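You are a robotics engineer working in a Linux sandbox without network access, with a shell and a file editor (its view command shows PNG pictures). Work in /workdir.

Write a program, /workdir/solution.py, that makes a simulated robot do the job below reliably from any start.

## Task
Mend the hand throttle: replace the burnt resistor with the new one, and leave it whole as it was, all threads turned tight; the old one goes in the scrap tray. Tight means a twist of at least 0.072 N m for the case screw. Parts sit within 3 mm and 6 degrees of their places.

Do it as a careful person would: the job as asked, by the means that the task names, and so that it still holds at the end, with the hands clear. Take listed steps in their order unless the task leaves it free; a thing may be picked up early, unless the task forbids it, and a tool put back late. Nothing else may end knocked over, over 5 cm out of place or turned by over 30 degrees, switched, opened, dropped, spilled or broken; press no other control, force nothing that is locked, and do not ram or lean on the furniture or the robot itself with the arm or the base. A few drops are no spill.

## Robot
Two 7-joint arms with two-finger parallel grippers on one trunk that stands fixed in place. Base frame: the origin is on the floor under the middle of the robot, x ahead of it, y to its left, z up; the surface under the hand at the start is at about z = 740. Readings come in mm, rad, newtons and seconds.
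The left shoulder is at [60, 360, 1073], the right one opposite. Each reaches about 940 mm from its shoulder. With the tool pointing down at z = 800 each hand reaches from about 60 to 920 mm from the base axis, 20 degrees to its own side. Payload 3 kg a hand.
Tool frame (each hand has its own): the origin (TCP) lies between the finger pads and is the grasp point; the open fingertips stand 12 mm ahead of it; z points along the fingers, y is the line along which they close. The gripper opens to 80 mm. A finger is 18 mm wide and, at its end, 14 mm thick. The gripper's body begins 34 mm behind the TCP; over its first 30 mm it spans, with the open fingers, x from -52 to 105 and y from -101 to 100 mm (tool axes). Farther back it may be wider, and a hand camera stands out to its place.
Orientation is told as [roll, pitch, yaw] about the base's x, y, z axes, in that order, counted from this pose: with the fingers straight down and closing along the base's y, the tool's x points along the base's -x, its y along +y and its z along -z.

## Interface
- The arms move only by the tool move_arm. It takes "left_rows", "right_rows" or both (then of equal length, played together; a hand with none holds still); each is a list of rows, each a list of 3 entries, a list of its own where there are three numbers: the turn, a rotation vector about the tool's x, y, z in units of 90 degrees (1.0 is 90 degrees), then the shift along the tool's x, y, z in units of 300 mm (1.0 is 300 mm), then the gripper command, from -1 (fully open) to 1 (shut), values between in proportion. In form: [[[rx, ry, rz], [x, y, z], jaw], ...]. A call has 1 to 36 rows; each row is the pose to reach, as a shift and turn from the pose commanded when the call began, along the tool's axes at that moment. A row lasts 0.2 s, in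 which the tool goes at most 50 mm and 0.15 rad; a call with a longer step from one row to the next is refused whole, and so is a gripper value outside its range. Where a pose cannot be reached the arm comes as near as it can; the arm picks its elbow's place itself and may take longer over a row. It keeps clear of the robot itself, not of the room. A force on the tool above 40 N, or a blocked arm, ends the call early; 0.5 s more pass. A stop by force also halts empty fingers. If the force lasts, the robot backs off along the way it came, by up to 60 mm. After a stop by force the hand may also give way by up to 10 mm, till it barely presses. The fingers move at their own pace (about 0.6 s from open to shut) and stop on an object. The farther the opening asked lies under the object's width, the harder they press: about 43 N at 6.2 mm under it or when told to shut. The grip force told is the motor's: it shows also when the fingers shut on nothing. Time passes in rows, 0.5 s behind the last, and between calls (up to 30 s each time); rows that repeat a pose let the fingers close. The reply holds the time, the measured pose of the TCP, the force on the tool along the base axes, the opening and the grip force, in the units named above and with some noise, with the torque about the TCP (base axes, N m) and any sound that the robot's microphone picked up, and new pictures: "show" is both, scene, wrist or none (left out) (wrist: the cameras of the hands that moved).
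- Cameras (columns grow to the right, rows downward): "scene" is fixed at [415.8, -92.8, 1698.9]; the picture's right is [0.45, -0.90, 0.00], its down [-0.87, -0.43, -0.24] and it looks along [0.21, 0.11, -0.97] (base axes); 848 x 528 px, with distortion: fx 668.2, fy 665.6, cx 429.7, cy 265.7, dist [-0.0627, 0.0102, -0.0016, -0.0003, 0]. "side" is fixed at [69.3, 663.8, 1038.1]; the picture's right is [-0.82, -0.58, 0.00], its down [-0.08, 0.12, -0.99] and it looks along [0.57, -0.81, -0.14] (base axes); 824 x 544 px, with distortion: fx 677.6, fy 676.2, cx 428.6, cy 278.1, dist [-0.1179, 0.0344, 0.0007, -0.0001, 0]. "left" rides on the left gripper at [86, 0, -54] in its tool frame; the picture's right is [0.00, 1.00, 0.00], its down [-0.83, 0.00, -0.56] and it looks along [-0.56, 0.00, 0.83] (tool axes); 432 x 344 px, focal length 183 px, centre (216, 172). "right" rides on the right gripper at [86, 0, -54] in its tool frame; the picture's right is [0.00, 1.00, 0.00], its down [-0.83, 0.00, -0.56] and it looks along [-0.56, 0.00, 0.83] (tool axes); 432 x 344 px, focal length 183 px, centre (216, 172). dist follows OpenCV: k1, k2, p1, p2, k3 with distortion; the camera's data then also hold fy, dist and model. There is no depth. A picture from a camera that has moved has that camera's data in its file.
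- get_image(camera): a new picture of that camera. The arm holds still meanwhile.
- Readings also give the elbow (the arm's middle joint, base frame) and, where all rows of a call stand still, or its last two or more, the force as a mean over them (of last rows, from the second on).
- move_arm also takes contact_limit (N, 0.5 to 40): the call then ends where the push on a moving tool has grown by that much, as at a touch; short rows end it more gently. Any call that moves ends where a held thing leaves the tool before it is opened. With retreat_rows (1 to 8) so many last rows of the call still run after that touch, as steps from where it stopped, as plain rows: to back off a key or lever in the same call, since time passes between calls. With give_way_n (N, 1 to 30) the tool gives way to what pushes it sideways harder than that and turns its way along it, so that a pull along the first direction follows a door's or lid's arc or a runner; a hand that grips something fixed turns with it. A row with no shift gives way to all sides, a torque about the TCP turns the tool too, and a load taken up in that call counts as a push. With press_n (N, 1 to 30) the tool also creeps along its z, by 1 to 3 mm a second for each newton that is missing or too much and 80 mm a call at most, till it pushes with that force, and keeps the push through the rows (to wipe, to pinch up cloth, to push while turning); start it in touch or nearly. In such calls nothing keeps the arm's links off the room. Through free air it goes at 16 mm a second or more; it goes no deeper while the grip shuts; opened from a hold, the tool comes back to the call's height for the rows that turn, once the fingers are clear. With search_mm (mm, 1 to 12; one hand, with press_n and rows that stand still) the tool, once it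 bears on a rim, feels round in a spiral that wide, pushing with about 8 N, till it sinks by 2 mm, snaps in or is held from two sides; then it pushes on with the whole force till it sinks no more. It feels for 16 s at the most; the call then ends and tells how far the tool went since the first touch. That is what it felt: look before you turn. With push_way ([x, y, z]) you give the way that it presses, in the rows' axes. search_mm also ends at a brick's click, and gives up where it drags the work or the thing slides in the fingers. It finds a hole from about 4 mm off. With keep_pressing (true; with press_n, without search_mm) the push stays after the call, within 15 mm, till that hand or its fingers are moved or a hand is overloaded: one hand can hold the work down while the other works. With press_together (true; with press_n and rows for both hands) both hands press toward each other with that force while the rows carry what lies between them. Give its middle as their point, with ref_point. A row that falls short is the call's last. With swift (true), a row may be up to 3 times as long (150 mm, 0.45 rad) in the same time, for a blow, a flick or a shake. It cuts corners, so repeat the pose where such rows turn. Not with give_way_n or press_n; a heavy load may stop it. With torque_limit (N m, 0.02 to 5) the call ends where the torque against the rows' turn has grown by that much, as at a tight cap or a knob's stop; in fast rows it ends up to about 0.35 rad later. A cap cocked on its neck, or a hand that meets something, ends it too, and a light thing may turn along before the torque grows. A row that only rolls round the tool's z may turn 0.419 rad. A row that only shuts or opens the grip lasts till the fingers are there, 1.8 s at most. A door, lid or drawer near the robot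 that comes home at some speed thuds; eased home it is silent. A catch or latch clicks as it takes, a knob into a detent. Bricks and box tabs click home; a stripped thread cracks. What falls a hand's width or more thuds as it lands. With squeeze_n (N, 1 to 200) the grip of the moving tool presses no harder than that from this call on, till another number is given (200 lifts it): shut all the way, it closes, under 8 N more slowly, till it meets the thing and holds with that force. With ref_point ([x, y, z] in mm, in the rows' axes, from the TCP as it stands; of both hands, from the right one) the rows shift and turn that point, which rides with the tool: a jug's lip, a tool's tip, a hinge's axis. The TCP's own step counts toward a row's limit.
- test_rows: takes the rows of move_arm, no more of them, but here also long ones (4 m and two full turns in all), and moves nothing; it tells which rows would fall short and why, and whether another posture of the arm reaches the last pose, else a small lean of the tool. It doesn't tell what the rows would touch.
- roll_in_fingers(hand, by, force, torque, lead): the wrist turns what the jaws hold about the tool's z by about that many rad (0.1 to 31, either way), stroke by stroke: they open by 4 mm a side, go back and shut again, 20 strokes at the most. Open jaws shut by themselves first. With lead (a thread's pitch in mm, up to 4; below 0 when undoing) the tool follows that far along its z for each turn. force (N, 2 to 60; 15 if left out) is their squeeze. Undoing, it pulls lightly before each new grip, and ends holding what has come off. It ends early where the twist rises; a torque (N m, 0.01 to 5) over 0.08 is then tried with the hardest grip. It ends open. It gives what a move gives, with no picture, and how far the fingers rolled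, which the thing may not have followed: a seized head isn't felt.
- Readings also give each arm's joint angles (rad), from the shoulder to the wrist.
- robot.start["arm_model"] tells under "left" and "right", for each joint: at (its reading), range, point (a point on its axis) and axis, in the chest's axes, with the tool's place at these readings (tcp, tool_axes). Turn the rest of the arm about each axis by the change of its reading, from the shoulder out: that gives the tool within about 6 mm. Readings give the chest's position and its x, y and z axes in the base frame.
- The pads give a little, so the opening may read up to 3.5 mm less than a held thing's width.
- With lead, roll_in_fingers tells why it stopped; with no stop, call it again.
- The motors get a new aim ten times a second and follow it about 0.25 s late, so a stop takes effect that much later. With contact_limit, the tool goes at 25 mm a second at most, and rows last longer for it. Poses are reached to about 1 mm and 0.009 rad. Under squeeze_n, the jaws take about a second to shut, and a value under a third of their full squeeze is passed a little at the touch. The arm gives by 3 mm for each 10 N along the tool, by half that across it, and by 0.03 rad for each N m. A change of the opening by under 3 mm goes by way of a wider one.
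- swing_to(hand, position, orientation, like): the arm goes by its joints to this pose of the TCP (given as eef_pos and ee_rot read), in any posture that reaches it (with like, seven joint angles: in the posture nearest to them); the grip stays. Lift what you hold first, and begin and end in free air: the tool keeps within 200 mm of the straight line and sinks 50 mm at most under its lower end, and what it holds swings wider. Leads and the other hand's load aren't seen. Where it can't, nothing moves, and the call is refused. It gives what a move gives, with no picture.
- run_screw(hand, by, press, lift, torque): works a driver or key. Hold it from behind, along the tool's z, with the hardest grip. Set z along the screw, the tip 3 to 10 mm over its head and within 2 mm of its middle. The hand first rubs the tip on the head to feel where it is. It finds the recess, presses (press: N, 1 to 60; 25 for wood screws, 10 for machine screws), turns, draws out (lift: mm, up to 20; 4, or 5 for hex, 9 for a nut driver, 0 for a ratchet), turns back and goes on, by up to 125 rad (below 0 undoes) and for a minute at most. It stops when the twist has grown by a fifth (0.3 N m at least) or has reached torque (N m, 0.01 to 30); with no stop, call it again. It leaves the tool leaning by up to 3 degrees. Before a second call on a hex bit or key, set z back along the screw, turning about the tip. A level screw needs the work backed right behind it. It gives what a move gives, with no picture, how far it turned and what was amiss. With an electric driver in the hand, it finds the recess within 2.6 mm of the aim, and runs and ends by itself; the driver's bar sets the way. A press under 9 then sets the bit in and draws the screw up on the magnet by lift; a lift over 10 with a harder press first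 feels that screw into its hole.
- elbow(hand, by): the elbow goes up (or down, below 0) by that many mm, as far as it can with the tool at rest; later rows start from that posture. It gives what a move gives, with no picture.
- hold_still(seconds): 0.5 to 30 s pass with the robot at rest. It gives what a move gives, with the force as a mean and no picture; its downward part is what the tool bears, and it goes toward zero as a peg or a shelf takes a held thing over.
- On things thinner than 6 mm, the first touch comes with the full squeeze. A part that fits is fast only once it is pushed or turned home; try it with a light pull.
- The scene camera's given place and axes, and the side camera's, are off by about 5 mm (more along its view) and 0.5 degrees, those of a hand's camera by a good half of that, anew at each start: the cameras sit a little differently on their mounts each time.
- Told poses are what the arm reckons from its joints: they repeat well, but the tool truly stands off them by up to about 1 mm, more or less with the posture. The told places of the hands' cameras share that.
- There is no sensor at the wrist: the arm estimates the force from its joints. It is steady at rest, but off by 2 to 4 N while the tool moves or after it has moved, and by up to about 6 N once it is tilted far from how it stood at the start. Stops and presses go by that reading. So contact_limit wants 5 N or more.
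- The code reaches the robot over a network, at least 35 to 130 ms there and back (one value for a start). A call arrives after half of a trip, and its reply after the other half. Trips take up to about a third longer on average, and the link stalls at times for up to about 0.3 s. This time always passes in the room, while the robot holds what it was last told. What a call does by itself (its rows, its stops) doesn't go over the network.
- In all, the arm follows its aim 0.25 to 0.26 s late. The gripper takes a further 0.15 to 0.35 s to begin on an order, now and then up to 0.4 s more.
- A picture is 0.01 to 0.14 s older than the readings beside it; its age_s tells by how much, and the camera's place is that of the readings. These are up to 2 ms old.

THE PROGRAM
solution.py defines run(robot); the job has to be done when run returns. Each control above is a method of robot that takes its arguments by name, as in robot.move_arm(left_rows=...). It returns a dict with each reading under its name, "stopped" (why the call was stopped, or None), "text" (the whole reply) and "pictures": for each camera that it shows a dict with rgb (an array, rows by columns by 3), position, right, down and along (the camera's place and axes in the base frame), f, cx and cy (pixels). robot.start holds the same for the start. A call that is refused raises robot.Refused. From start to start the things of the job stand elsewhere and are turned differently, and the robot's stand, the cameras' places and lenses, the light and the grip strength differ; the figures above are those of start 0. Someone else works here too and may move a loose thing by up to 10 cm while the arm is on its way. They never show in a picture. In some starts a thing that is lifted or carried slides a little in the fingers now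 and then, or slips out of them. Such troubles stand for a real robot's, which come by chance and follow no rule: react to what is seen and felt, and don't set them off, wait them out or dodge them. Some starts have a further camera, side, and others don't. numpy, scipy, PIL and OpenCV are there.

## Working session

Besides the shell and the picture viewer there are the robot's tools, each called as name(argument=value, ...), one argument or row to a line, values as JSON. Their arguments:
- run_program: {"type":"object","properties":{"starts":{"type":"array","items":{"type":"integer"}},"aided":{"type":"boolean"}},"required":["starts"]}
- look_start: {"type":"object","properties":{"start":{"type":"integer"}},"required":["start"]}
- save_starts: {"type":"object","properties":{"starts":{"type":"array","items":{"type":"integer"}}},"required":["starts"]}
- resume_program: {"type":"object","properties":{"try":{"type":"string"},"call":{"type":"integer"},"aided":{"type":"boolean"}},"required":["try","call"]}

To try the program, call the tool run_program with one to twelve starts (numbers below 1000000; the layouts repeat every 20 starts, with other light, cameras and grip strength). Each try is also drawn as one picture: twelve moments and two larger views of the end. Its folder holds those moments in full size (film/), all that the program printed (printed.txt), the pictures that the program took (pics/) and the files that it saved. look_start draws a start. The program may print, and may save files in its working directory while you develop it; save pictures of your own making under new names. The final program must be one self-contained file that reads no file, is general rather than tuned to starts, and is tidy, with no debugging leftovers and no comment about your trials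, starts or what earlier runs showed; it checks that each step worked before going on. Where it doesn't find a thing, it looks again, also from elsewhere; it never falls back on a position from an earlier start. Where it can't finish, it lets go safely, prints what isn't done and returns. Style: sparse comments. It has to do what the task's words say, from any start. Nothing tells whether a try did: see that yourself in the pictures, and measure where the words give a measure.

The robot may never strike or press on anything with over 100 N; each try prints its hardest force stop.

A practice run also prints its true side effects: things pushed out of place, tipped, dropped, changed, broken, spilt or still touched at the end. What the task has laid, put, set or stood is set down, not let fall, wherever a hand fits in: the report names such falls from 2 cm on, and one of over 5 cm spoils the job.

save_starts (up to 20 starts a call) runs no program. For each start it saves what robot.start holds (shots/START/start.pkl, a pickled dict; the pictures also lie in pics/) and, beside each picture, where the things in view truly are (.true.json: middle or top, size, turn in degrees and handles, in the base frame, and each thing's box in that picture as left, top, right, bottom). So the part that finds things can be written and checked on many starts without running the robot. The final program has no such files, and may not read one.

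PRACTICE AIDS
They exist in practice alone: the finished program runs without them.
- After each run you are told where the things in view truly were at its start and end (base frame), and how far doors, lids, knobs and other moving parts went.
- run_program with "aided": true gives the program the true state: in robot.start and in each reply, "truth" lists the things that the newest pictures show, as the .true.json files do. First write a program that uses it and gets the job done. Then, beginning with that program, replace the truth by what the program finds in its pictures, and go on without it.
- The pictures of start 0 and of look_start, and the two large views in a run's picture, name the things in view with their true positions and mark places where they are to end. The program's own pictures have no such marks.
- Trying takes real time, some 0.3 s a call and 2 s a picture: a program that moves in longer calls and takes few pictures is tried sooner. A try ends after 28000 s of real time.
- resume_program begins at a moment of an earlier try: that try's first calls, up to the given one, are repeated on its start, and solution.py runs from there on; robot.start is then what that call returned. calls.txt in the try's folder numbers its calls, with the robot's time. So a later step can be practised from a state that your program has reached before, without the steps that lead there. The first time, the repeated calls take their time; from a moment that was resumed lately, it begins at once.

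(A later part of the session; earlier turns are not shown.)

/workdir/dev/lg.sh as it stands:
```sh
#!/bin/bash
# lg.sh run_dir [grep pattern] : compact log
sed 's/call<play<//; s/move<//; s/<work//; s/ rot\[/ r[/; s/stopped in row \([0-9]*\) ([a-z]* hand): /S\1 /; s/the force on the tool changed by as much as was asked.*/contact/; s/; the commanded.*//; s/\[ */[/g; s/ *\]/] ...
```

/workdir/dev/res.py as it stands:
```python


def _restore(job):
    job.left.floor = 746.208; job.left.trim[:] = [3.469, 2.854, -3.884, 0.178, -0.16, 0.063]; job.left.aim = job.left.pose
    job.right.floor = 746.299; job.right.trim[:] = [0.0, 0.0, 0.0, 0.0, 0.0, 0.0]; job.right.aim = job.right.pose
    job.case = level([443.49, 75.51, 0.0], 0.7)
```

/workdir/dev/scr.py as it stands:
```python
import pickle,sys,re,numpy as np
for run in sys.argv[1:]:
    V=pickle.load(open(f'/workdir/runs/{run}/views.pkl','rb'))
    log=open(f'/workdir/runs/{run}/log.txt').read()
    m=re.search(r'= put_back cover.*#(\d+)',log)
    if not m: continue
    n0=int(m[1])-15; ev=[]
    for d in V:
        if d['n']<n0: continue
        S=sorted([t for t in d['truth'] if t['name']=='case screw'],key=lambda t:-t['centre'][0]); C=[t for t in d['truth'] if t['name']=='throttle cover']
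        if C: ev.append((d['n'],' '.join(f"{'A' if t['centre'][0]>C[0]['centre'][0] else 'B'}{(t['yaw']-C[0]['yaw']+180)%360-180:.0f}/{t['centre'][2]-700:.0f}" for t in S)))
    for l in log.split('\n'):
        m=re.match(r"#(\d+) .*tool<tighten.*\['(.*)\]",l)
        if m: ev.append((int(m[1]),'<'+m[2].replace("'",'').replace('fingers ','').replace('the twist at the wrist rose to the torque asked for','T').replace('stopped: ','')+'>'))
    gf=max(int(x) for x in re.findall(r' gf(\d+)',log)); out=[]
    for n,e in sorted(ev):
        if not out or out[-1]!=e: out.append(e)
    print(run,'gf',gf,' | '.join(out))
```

View /workdir/start0/pics/000_scene.png

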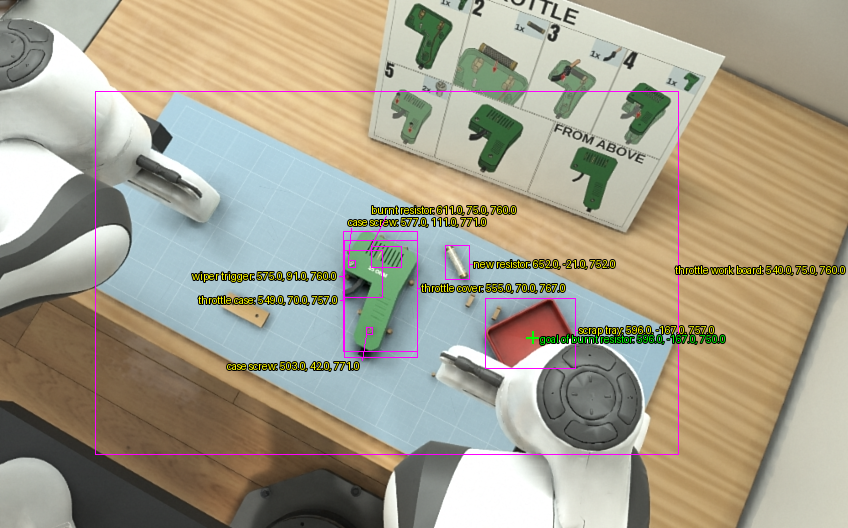

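```bash
cd /workdir; ls runs runs/* | head -80; cat dev/ev.py dev/f.sh dev/sub.py dev/mkres.py
```

```text
runs:
002_start0
003_start0
004_start0
005_start0
006_start0
006_start12
007_start0
008_start0
009_start0
010_start0
011_start0
012_start0
012_start1
012_start10
012_start12
012_start13
012_start2
013_start0
013_start1
014_start0
014_start1
014_start13
015_start1
015_start13
016_start0
016_start1
016_start12
016_start13
017_start0
017_start1
017_start3
017_start5
017_start7
017_start8
018_start0
018_start1
018_start17
018_start2
018_start3
018_start6
018_start7
018_start8
019_start0
019_start1
019_start17
019_start19
019_start2
019_start3
019_start4
019_start5
019_start6
019_start7
019_start8
019_start9
020_start0
021_start0
021_start1
021_start10
021_start11
021_start12
021_start13
021_start14
021_start15
021_start16
021_start18
021_start7
021_start8
022_start10

runs/002_start0:
a0.pkl
a0.png
a1.pkl
a1.png
a10.pkl
a10.png
a11.pkl
a11.png
a12.pkl
import sys,re,pickle,numpy as np
short={'get_ready':'rdy','undo_screws':'undo','take_cover_off':'COVOFF','take_trigger_out':'TRGOUT','scrap_burnt':'SCRAP','fit_new':'NEW','put_back':'BACK','tighten_screws':'TIGHT','set_trigger':'settrg'}
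for run in sys.argv[1:]:
    out=[]
    for l in open(f'/workdir/runs/{run}/log.txt'):
        l=l.rstrip()
        m=re.match(r'  = (\w+) ?(.*?) t=(\d+) #(\d+)',l)
        if m:
            if m[1] in short: out.append(f"{short[m[1]]}@{m[3]}")
            elif m[1]=='pick': out.append('pick-'+m[2].split()[0][:4]+'#'+m[4])
            elif m[1]=='has_slid' and 'True' in m[2]: out.append('slid#'+m[4])
            elif m[1] in('lower','see_case','see_tray') and 'False' in m[2]: out.append(m[1]+'-NO#'+m[4])
            elif m[1]=='measure' and float(m[2].split(' m')[-1])<0.65: out.append(f"weak-{m[2][:4]}{m[2].split(' m')[-1]}#{m[4]}")
            elif m[1]=='tighten_by_hand' and 'False' in m[2]: out.append('hand-NO')
            elif m[1]=='tighten_with_driver': out.append('drv')
        elif 'TROUBLE' in l:
            t=' '.join(l.split()[2:])[:70]
            if not out or out[-1]!='!'+t: out.append('!'+t)
        elif l.startswith('#') and re.search(r"left the tool|leant|out of reach|passed its limit|blocked|sound|thud|crack",l):
            out.append('['+l.split()[0]+' '+','.join(sorted(set(re.findall(r"left the tool|leant|out of reach|joint \d|passed its limit|blocked|thud|crack|click",l))))+']')
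        elif l.startswith('Traceback'): out.append('CRASH')
    print(run[4:],' '.join(out))
#!/bin/bash
# f.sh run from-pattern keep-names n : log from a pattern on, with only the named things in the truth
/workdir/dev/lg.sh $1 | awk -v p="$2" '$0~p{f=1} f' | python3 -c "
import sys,re
keep='$3'.split(',')
for l in sys.stdin:
    l=l.rstrip()
    if l.startswith('VIEW'):
        h=l.split(' ',3); l=' '.join(h[:2])+' '+h[2][:24]+' '+'; '.join(t for t in (h[3] if len(h)>3 else '').split('; ') if t.split(' ')[0] in keep)
    l=re.sub(r'<(run|bring|locate|take_off|put_back|fit_new)','',l); l=re.sub(r' q7 \S+','',l); l=l.replace(' r0.0 p0.0','')
    print(l[:${5:-190}])" | head -${4:-60}
def sub(f,*pairs):
    f='/workdir/src/'+f; s=open(f).read()
    for a,b in pairs:
        assert a in s,(f,a)
        s=s.replace(a,b)
    open(f,'w').write(s)
import pickle,sys,re,numpy as np
run,n=sys.argv[1],int(sys.argv[2])
V=[d for d in pickle.load(open(f'/workdir/runs/{run}/views.pkl','rb')) if d['n']<=n]
out='\n\ndef _restore(job):\n'
for side in ('left','right'):
    d=[d for d in V if d['side']==side][-1]
    out+=f"    job.{side}.floor = {d['floor']:.3f}; job.{side}.trim[:] = {np.round(d['trim'],3).tolist()}; job.{side}.aim = job.{side}.pose\n"
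for l in open(f'/workdir/runs/{run}/log.txt'):
    m=re.match(r"  FIT see_case\S* \['(case|throttle)'\] \[(\d+)\] \[(.*?)\] r\S+ p\S+ y(\S+) m(\S+)",l)
    if m and int(m[2])<=n and float(m[5])>.5: c=([float(x) for x in m[3].split()],float(m[4]))
out+=f"    job.case = level{c}\n"
open('/workdir/dev/res.py','w').write(out); print(out)
```

```bash
cd /workdir; for r in 021_start1 021_start7 021_start8 021_start0 021_start11; do echo == $r; grep -E "tighten_with_driver<|tool<tighten" runs/$r/log.txt | grep -E "^#[0-9]+ [0-9.]+ . (call<)?tool" | cut -c1-520; done; python3 dev/scr.py $(cd runs; ls -d 021* 019*)
```

```text
== 021_start1
#354 687.8 l call<tool<tighten_by_hand<tighten_screws<run p[625.8  59.4  42.5] rot[ 0.1  0.2 20. ] F[ 1.3 -0.1 -1.4] op14.5 gf0 q3 -0.09 q7 0.77 ['fingers rolled: 6.004', 'strokes: 5']
#390 802.9 l call<tool<tighten_by_hand<tighten_screws<run p[550.1  -7.3  42.7] rot[  -0.3    0.  -169.1] F[ 1.6 -0.5 -1.1] op14.5 gf0 q3 0.58 q7 -1.89 ['fingers rolled: 6.004', 'strokes: 5']
#415 854.2 l call<tool<tighten_with_driver<tighten_screws<run p[626.9  61.1 104.7] rot[  3.6   2.4 -54.9] F[ 0.3 -0.1 -0.2] op31.6 gf24 q3 0.18 q7 -0.29 ['turned: 0.0', 'stopped: the twist has grown']
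#423 873.6 l call<tool<tighten_with_driver<tighten_screws<run p[626.3  58.9 104.6] rot[  4.2   2.7 -64.9] F[-0.8 -1.8  0.1] op31.3 gf23 q3 0.21 q7 -0.42 ['turned: 0.0', 'stopped: the twist has grown']
#431 893.6 l call<tool<tighten_with_driver<tighten_screws<run p[627.9  57.8 104.7] rot[  3.4   3.4 -72.9] F[-0.6  0.6  1.2] op31.3 gf23 q3 0.25 q7 -0.55 ['turned: 0.0', 'stopped: the twist has grown']
== 021_start7
#380 685.2 l call<tool<tighten_by_hand<tighten_screws<run p[677.1 112.4  42.1] rot[  0.2   0.3 -77.7] F[-0.4  0.   0.2] op14.6 gf0 q3 0.23 q7 -0.81 ['fingers rolled: 1.484', 'strokes: 3', 'stopped: the twist at the wrist rose to the torque asked for']
#416 811.0 l call<tool<tighten_by_hand<tighten_screws<run p[602.4  43.4  43. ] rot[ 0.4  0.5 22. ] F[-1.6 -0.7  0.3] op14.6 gf0 q3 -0.04 q7 0.88 ['fingers rolled: 6.004', 'strokes: 7']
#439 856.1 l call<tool<tighten_with_driver<tighten_screws<run p[601.8  44.  103.4] rot[  5.1   2.5 -76.4] F[-0.6 -0.8  0.6] op31.3 gf24 q3 0.18 q7 -0.57 ['turned: 0.087', 'stopped: the twist has grown']
#447 877.3 l call<tool<tighten_with_driver<tighten_screws<run p[601.2  43.1 103.3] rot[  5.3   2.6 -85.5] F[-0.2 -1.2  0.2] op31.3 gf23 q3 0.24 q7 -0.69 ['turned: 0.0', 'stopped: the twist has grown']
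#455 892.9 l call<tool<tighten_with_driver<tighten_screws<run p[602.1  42.8 103.3] rot[ 4.7  2.8 -6.1] F[-0.8  0.3  1.3] op31.3 gf23 q3 0.06 q7 0.52 ['turned: 0.0', 'stopped: the twist has grown']
== 021_start8
#379 740.9 l call<tool<tighten_by_hand<tighten_screws<run p[728.4 112.1  42.2] rot[-0.1  0.7 40.8] F[-0.2  2.   0.5] op14.9 gf0 q3 -0.13 q7 0.98 ['fingers rolled: 6.004', 'strokes: 8']
#416 890.8 l call<tool<tighten_by_hand<tighten_screws<run p[648.9  43.6  42.5] rot[-0.4  0.9 46.2] F[ 0.9  1.5 -1. ] op15.5 gf0 q3 -0.12 q7 1.19 ['fingers rolled: 6.004', 'strokes: 8']
#439 935.2 l call<tool<tighten_with_driver<tighten_screws<run p[726.1 111.2 104.1] rot[  4.    4.1 -38.1] F[-0.6  1.1  0.6] op31.4 gf22 q3 0.06 q7 -0.20 ['turned: 0.087', 'stopped: the twist has grown']
#447 953.0 l call<tool<tighten_with_driver<tighten_screws<run p[726.  111.4 104.1] rot[  3.5   3.6 -46.5] F[-0.9  0.8  1.5] op31.4 gf22 q3 0.10 q7 -0.33 ['turned: 0.0', 'stopped: the twist has grown']
#455 971.3 l call<tool<tighten_with_driver<tighten_screws<run p[726.2 110.4 103.9] rot[  4.    3.7 -54.1] F[0.8 0.8 1.7] op31.4 gf22 q3 0.12 q7 -0.43 ['turned: 0.0', 'stopped: the twist has grown']
== 021_start0
#375 700.8 l call<tool<tighten_by_hand<tighten_screws<run p[579.2 109.5  42.4] rot[ 0.1  0.1 -7.2] F[2.1 0.9 0.5] op14.1 gf0 q3 0.08 q7 0.39 ['fingers rolled: 0.209', 'strokes: 2', 'stopped: the twist at the wrist rose to the torque asked for']
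#411 798.0 l call<tool<tighten_by_hand<tighten_screws<run p[505.   41.   42.5] rot[  0.2   0.2 -12.5] F[1.3 0.4 0. ] op14.1 gf0 q3 0.16 q7 0.53 ['fingers rolled: 0.035', 'strokes: 2', 'stopped: the twist at the wrist rose to the torque asked for']
== 021_start11
#341 672.1 l call<tool<tighten_by_hand<tighten_screws<run p[677.4 110.8  42.2] rot[ -0.1   0.  -13.8] F[-0.1 -0.8  0.4] op14.3 gf0 q3 0.02 q7 0.15 ['fingers rolled: 0.384', 'strokes: 2', 'stopped: the twist at the wrist rose to the torque asked for']
#377 770.9 l call<tool<tighten_by_hand<tighten_screws<run p[603.3  42.   41.9] rot[  0.1   0.  -11.2] F[ 1.5  1.8 -0.5] op14.3 gf0 q3 0.08 q7 0.39 ['fingers rolled: 0.314', 'strokes: 2', 'stopped: the twist at the wrist rose to the torque asked for']
021_start0 gf 44 A89/76 B81/76 | <rolled: 0.209, strokes: 2, T> | A63/71 B81/76 | <rolled: 0.035, strokes: 2, T> | A63/71 B55/71
021_start1 gf 25 A75/76 B84/76 | <rolled: 6.004, strokes: 5> | A59/71 B84/76 | <rolled: 6.004, strokes: 5> | A59/71 B67/71 | <turned: 0.0, the twist has grown> | A47/71 B67/71 | <turned: 0.0, the twist has grown> | A39/71 B67/71 | <turned: 0.0, the twist has grown> | A32/71 B68/71
021_start11 gf 31 A79/76 B81/76 | <rolled: 0.384, strokes: 2, T> | A56/71 B80/76 | <rolled: 0.314, strokes: 2, T> | A56/71 B59/71
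021_start12 gf 36 A81/76 B93/76 | <rolled: 0.384, strokes: 2, T> | A65/71 B93/76 | <rolled: 3.857, strokes: 4, T> | A65/71 B71/71
021_start13 gf 29 A75/76 B57/76 | <rolled: 0.035, strokes: 2, T> | A54/71 B58/76 | <rolled: 0.524, strokes: 2, T> | A54/71 B37/71
021_start14 gf 39 A108/76 B48/76 | <rolled: 0.035, strokes: 2, T> | A88/71 B48/76 | <rolled: 0.384, strokes: 2, T> | A89/71 B26/71
021_start15 gf 22 A-11/76 B95/76 | <rolled: 2.426, strokes: 3, T> | A-28/71 B95/76 | <rolled: 4.276, strokes: 7, T> | A-27/71 B77/71
021_start16 gf 33 A0/76 B80/76 | <rolled: 4.922, strokes: 5, T> | A-20/71 B81/76 | <rolled: 0.209, strokes: 2, T> | A-20/71 B62/71
021_start7 gf 24 A62/76 B49/76 | <rolled: 1.484, strokes: 3, T> | A45/71 B48/76 | <rolled: 6.004, strokes: 7> | A46/71 B32/71 | <turned: 0.087, the twist has grown> | A46/71 B25/71 | <turned: 0.0, the twist has grown> | A46/71 B15/71 | <turned: 0.0, the twist has grown> | A46/71 B6/71
021_start8 gf 23 A-2/76 B45/76 | <rolled: 6.004, strokes: 8> | A-17/71 B46/76 | <rolled: 6.004, strokes: 8> | A-17/71 B30/71 | <turned: 0.087, the twist has grown> | A-23/71 B29/71 | <turned: 0.0, the twist has grown> | A-31/71 B30/71 | <turned: 0.0, the twist has grown> | A-42/71 B30/71
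```

```bash
cd /workdir; ls dev; cat dev/scr.py; cat dev/e2*.py | tail -80
```

```text
base.py
build.sh
e1.py
e10.py
e11.py
e12.py
e13.py
e14.py
e15.py
e16.py
e17.py
e2.py
e3.py
e4.py
e5.py
e6.py
e7.py
e8.py
e9.py
ev.py
f.sh
lg.sh
mk.sh
mkres.py
mo.py
pre1.py
res.py
scr.py
sub.py
t1.py
t10.py
t11.py
t12.py
t13.py
t14.py
t15.py
t16.py
t17.py
t18.py
t19.py
t2.py
t20.py
t21.py
t22.py
t23.py
t3.py
t4.py
t5.py
t6.py
t7.py
t8.py
t9.py
tail.py
tools.py
vt.py
import pickle,sys,re,numpy as np
for run in sys.argv[1:]:
    V=pickle.load(open(f'/workdir/runs/{run}/views.pkl','rb'))
    log=open(f'/workdir/runs/{run}/log.txt').read()
    m=re.search(r'= put_back cover.*#(\d+)',log)
    if not m: continue
    n0=int(m[1])-15; ev=[]
    for d in V:
        if d['n']<n0: continue
        S=sorted([t for t in d['truth'] if t['name']=='case screw'],key=lambda t:-t['centre'][0]); C=[t for t in d['truth'] if t['name']=='throttle cover']
        if C: ev.append((d['n'],' '.join(f"{'A' if t['centre'][0]>C[0]['centre'][0] else 'B'}{(t['yaw']-C[0]['yaw']+180)%360-180:.0f}/{t['centre'][2]-700:.0f}" for t in S)))
    for l in log.split('\n'):
        m=re.match(r"#(\d+) .*tool<tighten.*\['(.*)\]",l)
        if m: ev.append((int(m[1]),'<'+m[2].replace("'",'').replace('fingers ','').replace('the twist at the wrist rose to the torque asked for','T').replace('stopped: ','')+'>'))
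    gf=max(int(x) for x in re.findall(r' gf(\d+)',log)); out=[]
    for n,e in sorted(ev):
        if not out or out[-1]!=e: out.append(e)
    print(run,'gf',gf,' | '.join(out))
def run(robot):
    L, R, W = setup(robot)
    R.go([503,-200,900], ori(90,-35), hold=1)
    L.go([558,369,880], ori(0), jaw=-0.4, hold=1); L.rep()
    L.go([558,369,820], ori(0), hold=1); L.go([558,369,820], ori(0), hold=1); L.rep(); L.snap('b0')
    L.grip(0, squeeze_n=200); L.rep(); tr(L.snap('b1'),'driver')
    L.rel([0,0,60], step=10, hold=1); L.rep(); tr(L.snap('b2'),'driver')
    L.go([503,42,880], ori(0), hold=1); L.rep(); tr(L.snap('b3'),'driver')
    R.go([503,-60,790], ori(90,-35,0), hold=1); R.rep(); R.snap('b4')
    L.go([503,42,860], ori(0), hold=1); L.go([503,42,860], ori(0), hold=1);L.rep(); tr(L.snap('b5'),'driver'); R.snap('b6'); L.snap('b7','side')
```

```bash
cd /workdir; for r in runs/021_* runs/019_*; do python3 - $r <<'E'
import sys,re,collections
d=collections.defaultdict(list)
for l in open(sys.argv[1]+'/log.txt'):
    m=re.match(r'#\d+ \S+ (.) call<play<grip<(\w+).* op(\S+) gf(\d+)',l)
    if m and int(m[4])>5: d[m[1],m[2]].append(int(m[4]))
print(sys.argv[1][5:],{k[0]+k[1][:4]:(min(v),max(v)) for k,v in d.items()})
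E
done
```

```text
021_start0 {'lhead': (31, 34), 'lpinc': (43, 43), 'rpinc': (43, 43)}
021_start1 {'lhead': (16, 19), 'lpinc': (24, 24), 'rpinc': (21, 24)}
021_start10 {'lhead': (22, 25), 'lpinc': (32, 32)}
021_start11 {'lhead': (20, 24), 'lpinc': (30, 30), 'rpinc': (30, 30)}
021_start12 {'lhead': (24, 28), 'lpinc': (34, 35), 'rpinc': (35, 35)}
021_start13 {'lhead': (19, 22), 'lpinc': (28, 29), 'rpinc': (28, 28)}
021_start14 {'lhead': (27, 30), 'lpinc': (38, 38), 'rpinc': (39, 39)}
021_start15 {'lhead': (14, 17), 'lpinc': (20, 22), 'rpinc': (21, 21)}
021_start16 {'lhead': (22, 25), 'lpinc': (32, 32), 'rpinc': (32, 32)}
021_start18 {'lhead': (21, 21), 'lpinc': (27, 27)}
021_start7 {'lhead': (17, 19), 'lpinc': (23, 24), 'rpinc': (23, 23)}
021_start8 {'lhead': (17, 18), 'lpinc': (22, 22), 'rpinc': (22, 22)}
019_start0 {'lhead': (31, 33), 'lpinc': (43, 43), 'rpinc': (43, 43)}
019_start1 {'lhead': (16, 19), 'lpinc': (24, 24), 'rpinc': (24, 24)}
019_start17 {'lhead': (24, 28), 'lpinc': (35, 36), 'rpinc': (35, 35)}
019_start19 {'lhead': (28, 31), 'lpinc': (40, 40), 'rpinc': (27, 40)}
019_start2 {'lhead': (31, 34), 'lpinc': (44, 44), 'rpinc': (44, 44)}
019_start3 {'lhead': (20, 22), 'lpinc': (28, 29), 'rpinc': (28, 28)}
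019_start4 {'lhead': (21, 24), 'lpinc': (30, 31), 'rpinc': (31, 31)}
019_start5 {'lhead': (25, 27), 'lpinc': (35, 36), 'rpinc': (35, 35)}
019_start6 {'lhead': (31, 34), 'rpinc': (44, 44)}
019_start7 {'lhead': (18, 18), 'lpinc': (23, 23), 'rpinc': (19, 23)}
019_start8 {'lhead': (17, 18), 'lpinc': (22, 22), 'rpinc': (22, 22)}
019_start9 {'lhead': (16, 17), 'lpinc': (21, 21), 'rpinc': (21, 21)}
```

```bash
cd /workdir; cat dev/e17.py; cat runs/022_start10/log.txt | grep -v FIT | cut -c1-200 | head -70
```

```text
def run(robot):
    job = Job(robot); _restore(job); a = job.left
    def truth(tag):
        v = a.look()
        print(tag, "op%.1f gf%.0f" % (a.opening, a.read("grip_force")), a.pose.p.round(1), np.round(a.read("force"), 1), [(t["centre"], t["yaw"]) for t in v.truth if t["name"] == "case screw" and length((np.array(t["centre"]) - a.pose.p)[:2]) < 20])
    a.go(a.aim.raised(30))
    for place in SCREWS:
        job.find_case(a, THROTTLE)
        a.open_on_the_way(15); a.travel(job.over_screw(a, place, 14), 55)
        job.straddle(a, place, 4.7); truth("straddle")
        a.grip(0, squeeze_n=200); truth("shut")
        a.roll(-1.2); truth("-1.2")
        a.roll(1.2); truth("+1.2")
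        a.roll(-2); truth("-2")
        a.grip(15); a.roll(2); a.grip(0)
        a.play([((0,0,0),(0,0,-1.5),1)]); truth("pull1.5")
        a.roll(-1.2); truth("-1.2")
        a.play([((0,0,0),(0,0,-1.5),1)]); truth("pull3")
        a.roll(-1.2); truth("-1.2")
        a.grip(15); truth("open"); a.go(a.aim.raised(20))
    job.left.park()
    a = job.right
    def show(tag):
        print(tag, np.array(a.read("elbow")).round(), np.round(a.read("joint angles"), 2))
    for k in range(4):
        a.travel(downward((480, 66, 85), -10)); a.travel(downward((498, -153, 70), 80)); a.travel(downward((510, -170, 70), -10)); a.travel(downward((480, -74, 200), 0))
    show("before")
    for k in range(2):
        j = list(a.read("joint angles")); j[6] += float(np.radians(a.bearing(a.aim))) - j[0] - j[2]; j[0], j[2], j[4] = float(np.radians(a.bearing(a.aim))), 0.0, 0.0
        a.tool("swing_to", position=a.read("eef_pos"), orientation=a.read("ee_rot"), like=j); show("swing")
    a.tool("swing_to", position=[420, -390, 996], orientation=[0, 0, 0], like=[-0.08, -0.45, 0, 2.75, 0, 0.85, -0.08]); show("swing park")
    a.travel(downward((480, -74, 200), 0)); show("back")
    a.tool("elbow", by=100); show("elbow")
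#1 324.3 l call<play<move<go<run p[407.3  42.2  84.3] rot[   0.     0.2 -101.9] F[ 1.5 -1.3 -1.9] op0.0 gf22 q3 0.93 q7 -0.50 
#2 327.2 l call<play<move<go<travel p[484.1  66.3  85.4] rot[-0.2  0.1 -9.3] F[ 0.  -0.6 -0.2] op79.7 gf0 q3 0.60 q7 0.77 
VIEW 3 look_at<see_case<find_case<run new [404, 167, 753] y73 t14; trigger [479, 92, 760] y-94 t2; cover [459, 71, 767] y-88 t0; screw [480, 112, 776] y-32 t0; screw [408, 41, 776] y63 t0; burnt [515,
  = see_case throttle True t=327 #3
#4 329.0 l call<play<move<go<travel p[480.8 110.7  54.9] rot[-0.3  0.  -9.5] F[ 0.8 -2.  -1. ] op15.2 gf0 q3 0.52 q7 0.74 
#5 329.8 l call<play<grip<straddle<run p[480.9 110.8  54.9] rot[-0.3  0.  -9.5] F[ 1.  -1.7 -0.8] op15.2 gf0 q3 0.52 q7 0.74 
#6 330.5 l call<play<move<go<straddle p[480.7 111.   52.9] rot[-0.3  0.  -9.5] F[ 0.  -1.1  0.2] op15.2 gf0 q3 0.51 q7 0.75 
#7 331.4 l call<play<move<go<straddle p[481.  111.3  47.7] rot[-0.3  0.  -9.5] F[-0.6 -1.4 -0.2] op15.2 gf0 q3 0.50 q7 0.76 
VIEW 8 truth<run<run new [404, 167, 753] y73 t14; trigger [479, 92, 760] y-94 t2; cover [459, 71, 767] y-88 t0; screw [480, 112, 776] y-32 t0; screw [408, 41, 776] y63 t0; case [453, 71, 757] y-89 t0;
#9 332.7 l call<play<grip<run<run p[481.2 111.6  47.6] rot[-0.3  0.  -9.5] F[ 0.1  0.  -0.9] op7.4 gf32 q3 0.50 q7 0.76 
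VIEW 10 truth<run<run new [403, 167, 753] y73 t14; trigger [479, 91, 761] y-94 t2; cover [459, 71, 767] y-89 t0; screw [480, 112, 776] y-33 t0; screw [408, 41, 776] y63 t0; case [453, 71, 758] y-89 t0
#11 333.9 l call<play<roll<run<run p[480.8 112.3  47.6] rot[-0.1  0.  59.6] F[ 1.  -0.2 -0.3] op7.8 gf32 q3 0.29 q7 1.81 
VIEW 12 truth<run<run new [403, 167, 753] y73 t14; trigger [479, 92, 760] y-94 t2; cover [459, 71, 767] y-88 t0; screw [480, 112, 776] y-33 t0; screw [408, 41, 776] y63 t0; burnt [515, 76, 760] y-89 t
#13 335.1 l call<play<roll<run<run p[481.4 112.1  47.1] rot[ 0.  -0.1 -9.5] F[ 0.6 -0.6  0.8] op7.8 gf32 q3 0.51 q7 0.78 
VIEW 14 truth<run<run new [403, 167, 753] y73 t14; trigger [479, 91, 760] y-95 t2; cover [459, 71, 767] y-90 t0; screw [481, 112, 776] y-102 t0; screw [407, 43, 776] y62 t0; case [453, 71, 758] y-90 t
#15 336.8 l call<play<roll<run<run p[481.2 112.1  48.2] rot[  0.1  -0.1 105.5] F[-0.1  0.6  0.4] op7.8 gf32 q3 -0.37 q7 2.08 
VIEW 16 truth<run<run new [403, 167, 753] y73 t14; trigger [479, 91, 760] y-94 t2; cover [459, 71, 767] y-89 t0; screw [480, 111, 776] y13 t0; screw [407, 42, 776] y63 t0; burnt [515, 76, 760] y-89 t0
#17 338.5 l call<play<grip<run<run p[481.2 112.   48.2] rot[  0.1  -0.2 105.3] F[-0.2 -0.4 -1.1] op14.8 gf0 q3 -0.37 q7 2.08 
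#18 340.0 l call<play<roll<run<run p[480.9 111.3  47.2] rot[ 0.2 -0.1 -9.8] F[-0.7  0.6 -1. ] op14.8 gf0 q3 0.01 q7 0.38 
#19 341.1 l call<play<grip<run<run p[481.1 111.6  47.1] rot[ 0.2 -0.1 -9.5] F[-0.5  0.9 -1.2] op7.7 gf32 q3 0.01 q7 0.39 
#20 341.9 l call<play<run<run p[480.7 111.9  48.7] rot[ 0.2 -0.1 -9.5] F[-0.9  0.6 -1.8] op7.7 gf32 q3 0.01 q7 0.39 
VIEW 21 truth<run<run new [403, 167, 753] y73 t14; trigger [479, 91, 760] y-94 t2; cover [459, 71, 767] y-89 t0; screw [480, 112, 777] y12 t0; screw [407, 42, 776] y63 t0; case [453, 71, 757] y-89 t0;
#22 343.1 l call<play<roll<run<run p[481.1 112.4  48.7] rot[ 0.   0.2 59.4] F[ 0.8 -0.5 -2.1] op7.7 gf32 q3 -0.21 q7 1.40 
VIEW 23 truth<run<run new [403, 167, 753] y73 t14; trigger [479, 92, 760] y-95 t2; cover [459, 71, 767] y-89 t0; screw [480, 112, 777] y81 t0; screw [407, 42, 776] y63 t0; burnt [515, 76, 760] y-89 t0
#24 343.9 l call<play<run<run p[481.1 112.1  50. ] rot[ 0.   0.2 59.2] F[ 0.4 -0.4 -1.4] op7.7 gf32 q3 -0.21 q7 1.40 
VIEW 25 truth<run<run new [403, 167, 753] y73 t14; trigger [479, 92, 760] y-94 t2; cover [459, 71, 767] y-89 t0; screw [480, 112, 779] y81 t0; screw [407, 42, 776] y63 t0; burnt [515, 76, 760] y-89 t0
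#26 346.0 l call<play<roll<run<run p[481.5 112.4  50.5] rot[  0.   -0.2 128.2] F[ 0.2 -1.3 -1.7] op7.4 gf32 q3 -0.93 q7 2.08 
VIEW 27 truth<run<run new [403, 167, 753] y73 t14; trigger [478, 92, 760] y-94 t2; cover [458, 71, 767] y-90 t0; screw [480, 112, 778] y151 t0; screw [406, 43, 776] y62 t0; burnt [514, 77, 760] y-90 t
#28 347.2 l call<play<grip<run<run p[481.5 112.4  50.5] rot[  0.   -0.2 128.2] F[ 0.2 -1.7 -1.6] op15.3 gf0 q3 -0.93 q7 2.08 
VIEW 29 truth<run<run new [403, 167, 753] y73 t14; trigger [478, 92, 760] y-94 t2; cover [458, 71, 767] y-90 t0; screw [479, 112, 776] y164 t0; screw [406, 43, 776] y62 t0; burnt [514, 77, 760] y-90 t
#30 348.2 l call<play<move<go<run p[480.9 112.6  69.9] rot[  0.    0.  128.1] F[ 0.1 -0.8 -0.2] op15.3 gf0 q3 -1.04 q7 2.07 
#31 352.6 l call<play<move<go<travel p[484.4  66.9  84.7] rot[-0.1 -0.3 -8.9] F[ 0.4 -0.4 -1.1] op80.0 gf0 q3 -0.74 q7 0.02 
VIEW 32 look_at<see_case<find_case<run new [403, 167, 753] y73 t14; trigger [478, 92, 760] y-94 t2; cover [458, 71, 767] y-90 t0; screw [479, 112, 776] y164 t0; screw [406, 43, 776] y62 t0; burnt [514
  = see_case throttle True t=353 #32
#33 355.1 l call<play<move<go<travel p[407.8  41.3  55.8] rot[-0.2  0.  -8.6] F[ 0.1 -0.6 -0.6] op14.7 gf0 q3 -0.67 q7 0.09 
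#34 355.8 l call<play<grip<straddle<run p[407.7  41.7  55.4] rot[-0.2  0.  -8.6] F[-0.2 -0.4 -0.3] op14.7 gf0 q3 -0.67 q7 0.09 
#35 356.6 l call<play<move<go<straddle p[407.7  41.3  53.5] rot[-0.2  0.  -8.6] F[-0.3 -0.9  0.2] op14.7 gf0 q3 -0.67 q7 0.08 
#36 357.5 l call<play<move<go<straddle p[406.9  42.4  47.4] rot[-0.2  0.  -8.6] F[ 1.4 -1.  -0.3] op14.7 gf0 q3 -0.64 q7 0.07 
VIEW 37 truth<run<run new [403, 167, 753] y73 t14; trigger [478, 92, 760] y-94 t2; cover [458, 71, 767] y-90 t0; screw [479, 112, 776] y164 t0; screw [406, 43, 776] y62 t0; case [452, 71, 757] y-90 t0
#38 358.7 l call<play<grip<run<run p[407.2  42.6  47.4] rot[ 0.2  0.3 -8.5] F[ 1.4 -0.7  0. ] op7.8 gf32 q3 -0.65 q7 0.08 
VIEW 39 truth<run<run new [403, 167, 753] y73 t14; trigger [478, 92, 760] y-94 t2; cover [458, 71, 767] y-90 t0; screw [479, 112, 776] y164 t0; screw [406, 42, 776] y62 t0; case [452, 71, 757] y-90 t0
#40 359.9 l call<play<roll<run<run p[406.7  41.9  48.3] rot[ 0.  -0.1 60.2] F[0.  0.1 1.8] op7.7 gf32 q3 -0.84 q7 1.14 
VIEW 41 truth<run<run new [403, 167, 753] y73 t14; trigger [478, 92, 760] y-94 t2; cover [458, 71, 767] y-89 t0; screw [479, 112, 776] y165 t0; screw [406, 43, 776] y63 t0; case [452, 72, 757] y-89 t0
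#42 361.2 l call<play<roll<run<run p[406.3  42.3  48. ] rot[ 0.3  0.1 -8.4] F[-0.3 -0.2 -1.9] op7.7 gf32 q3 -0.65 q7 0.09 
VIEW 43 truth<run<run new [403, 167, 753] y73 t14; trigger [479, 92, 760] y-94 t2; cover [458, 71, 767] y-89 t0; screw [480, 112, 776] y165 t0; screw [407, 42, 775] y-6 t0; case [453, 71, 757] y-89 t0
#44 362.9 l call<play<roll<run<run p[406.8  42.   48.5] rot[ -0.1   0.1 106.1] F[ 0.7 -1.5  2.8] op7.7 gf32 q3 -0.95 q7 1.87 
VIEW 45 truth<run<run new [403, 167, 753] y73 t14; trigger [478, 92, 760] y-94 t2; cover [458, 71, 767] y-90 t0; screw [479, 112, 776] y165 t0; screw [405, 43, 776] y109 t0; case [452, 71, 757] y-90 t
#46 364.1 l call<play<grip<run<run p[406.9  41.9  47.3] rot[ -0.2   0.1 106.1] F[ 0.7 -2.  -0.4] op14.7 gf0 q3 -0.94 q7 1.87 
#47 365.8 l call<play<roll<run<run p[407.   42.2  47.5] rot[ 0.1  0.  -9. ] F[ 0.2  0.  -1.3] op14.7 gf0 q3 -0.65 q7 0.07 
#48 366.9 l call<play<grip<run<run p[406.9  41.9  47.5] rot[ 0.1  0.  -8.9] F[-0.1 -0.4 -0.6] op7.8 gf32 q3 -0.65 q7 0.07 
#49 367.7 l call<play<run<run p[406.8  42.1  48.9] rot[ 0.1  0.  -8.9] F[-0.1 -0.5 -0.9] op7.8 gf31 q3 -0.65 q7 0.08 
VIEW 50 truth<run<run new [403, 167, 753] y73 t14; trigger [479, 91, 760] y-95 t2; cover [458, 70, 767] y-90 t0; screw [480, 111, 776] y163 t0; screw [406, 42, 778] y119 t2; case [452, 70, 757] y-90 t
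#51 369.0 l call<play<roll<run<run p[406.3  42.1  49.1] rot[ 0.1  0.  60.1] F[ 1.3 -1.5 -0.2] op7.8 gf31 q3 -0.83 q7 1.15 
VIEW 52 truth<run<run new [403, 167, 753] y73 t14; trigger [478, 91, 760] y-95 t2; cover [458, 71, 767] y-90 t0; screw [480, 111, 776] y163 t0; screw [406, 42, 778] y-172 t4; case [452, 71, 757] y-90 
#53 369.9 l call<play<run<run p[406.5  42.3  50.3] rot[ 0.1  0.  60.1] F[ 0.5 -0.9 -0.8] op7.8 gf32 q3 -0.84 q7 1.15 
VIEW 54 truth<run<run new [403, 167, 753] y73 t14; trigger [478, 91, 760] y-95 t2; cover [458, 71, 767] y-90 t0; screw [480, 111, 776] y163 t0; screw [406, 42, 779] y-172 t4; case [452, 71, 757] y-90 
#55 372.4 l call<play<roll<run<run p[407.1  43.9  50.6] rot[  0.6   0.4 127.8] F[ 1.2 -0.5  1. ] op7.8 gf32 q3 -1.31 q7 2.07 
VIEW 56 truth<run<run new [403, 167, 753] y73 t13; trigger [480, 91, 760] y-98 t2; cover [459, 71, 767] y-92 t0; screw [482, 111, 776] y160 t0; screw [406, 44, 778] y-104 t2; case [452, 71, 757] y-92 
#57 374.1 l call<play<grip<run<run p[407.2  44.   50.6] rot[  0.6   0.4 127.8] F[ 1.4 -0.3  0.9] op14.8 gf0 q3 -1.31 q7 2.07 
VIEW 58 truth<run<run new [403, 167, 753] y73 t13; trigger [480, 91, 760] y-98 t2; cover [459, 71, 767] y-92 t0; screw [482, 111, 776] y160 t0; screw [406, 45, 776] y-104 t0; case [452, 71, 757] y-92 
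#59 374.9 l call<play<move<go<run p[407.2  44.   50.6] rot[  0.6   0.4 127.8] F[ 1.5 -0.2  0.9] op14.8 gf0 q3 -1.31 q7 2.07 ['left hand out of reach, approached as far as the arm can: row 1 (row 1: jo
#60 375.6 l call<play<move<go<travel p[407.   44.6  65.6] rot[  0.6   0.4 127.8] F[ 1.1 -0.5 -2.9] op14.8 gf0 q3 -1.39 q7 2.08 ['left hand out of reach, approached as far as the arm can: row 1 (row 1:
#61 381.4 l call<tool<tuck_elbow<park<run p[388.4 122.6  56.6] rot[ -38.2   21.7 -147.6] F[ 0.3  1.  -1. ] op14.8 gf0 q3 0.37 q7 -1.18 ['stops so far: 1, the hardest at 47 N', 'stopped (left hand): th
#62 386.8 l call<play<move<go<travel p[422.  387.3 253. ] rot[0.4 0.6 0. ] F[ 0.6 -1.2 -1. ] op14.8 gf0 q3 0.02 q7 -0.08 ['stops so far: 1, the hardest at 47 N']
#63 391.1 r call<play<move<go<travel p[479.4  65.   85.4] rot[  0.    0.  -10.1] F[ 1.2 -1.   0.4] op80.0 gf0 q3 0.18 q7 1.07 ['stops so far: 1, the hardest at 47 N']
#64 394.2 r call<play<move<go<travel p[ 497.7 -153.6   70.4] rot[ 0.1 -0.2 80. ] F[ 1.  -1.1  1.7] op80.0 gf0 q3 0.41 q7 -0.71 ['stops so far: 1, the hardest at 47 N']
#65 397.2 r call<play<move<go<travel p[ 509.9 -171.2   70.5] rot[  0.3  -0.1 -10.3] F[-0.7 -0.4  0.9] op80.0 gf0 q3 0.11 q7 0.64 ['stops so far: 1, the hardest at 47 N']
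#66 398.9 r call<play<move<go<travel p[480.1 -74.8 199.6] rot[-0.2  0.  -0.1] F[-0.2 -2.5  1.9] op80.0 gf0 q3 0.25 q7 0.62 ['stops so far: 1, the hardest at 47 N']
#67 400.9 r call<play<move<go<travel p[479.2  66.1  85.2] rot[ -0.1   0.  -10. ] F[-0.7 -1.   1.8] op80.0 gf0 q3 0.24 q7 1.11 ['stops so far: 1, the hardest at 47 N']
#68 404.1 r call<play<move<go<travel p[ 498.  -153.2   70. ] rot[ 0.  0. 80.] F[ 0.6 -0.8  1.6] op80.0 gf0 q3 0.47 q7 -0.67 ['stops so far: 1, the hardest at 47 N']
```

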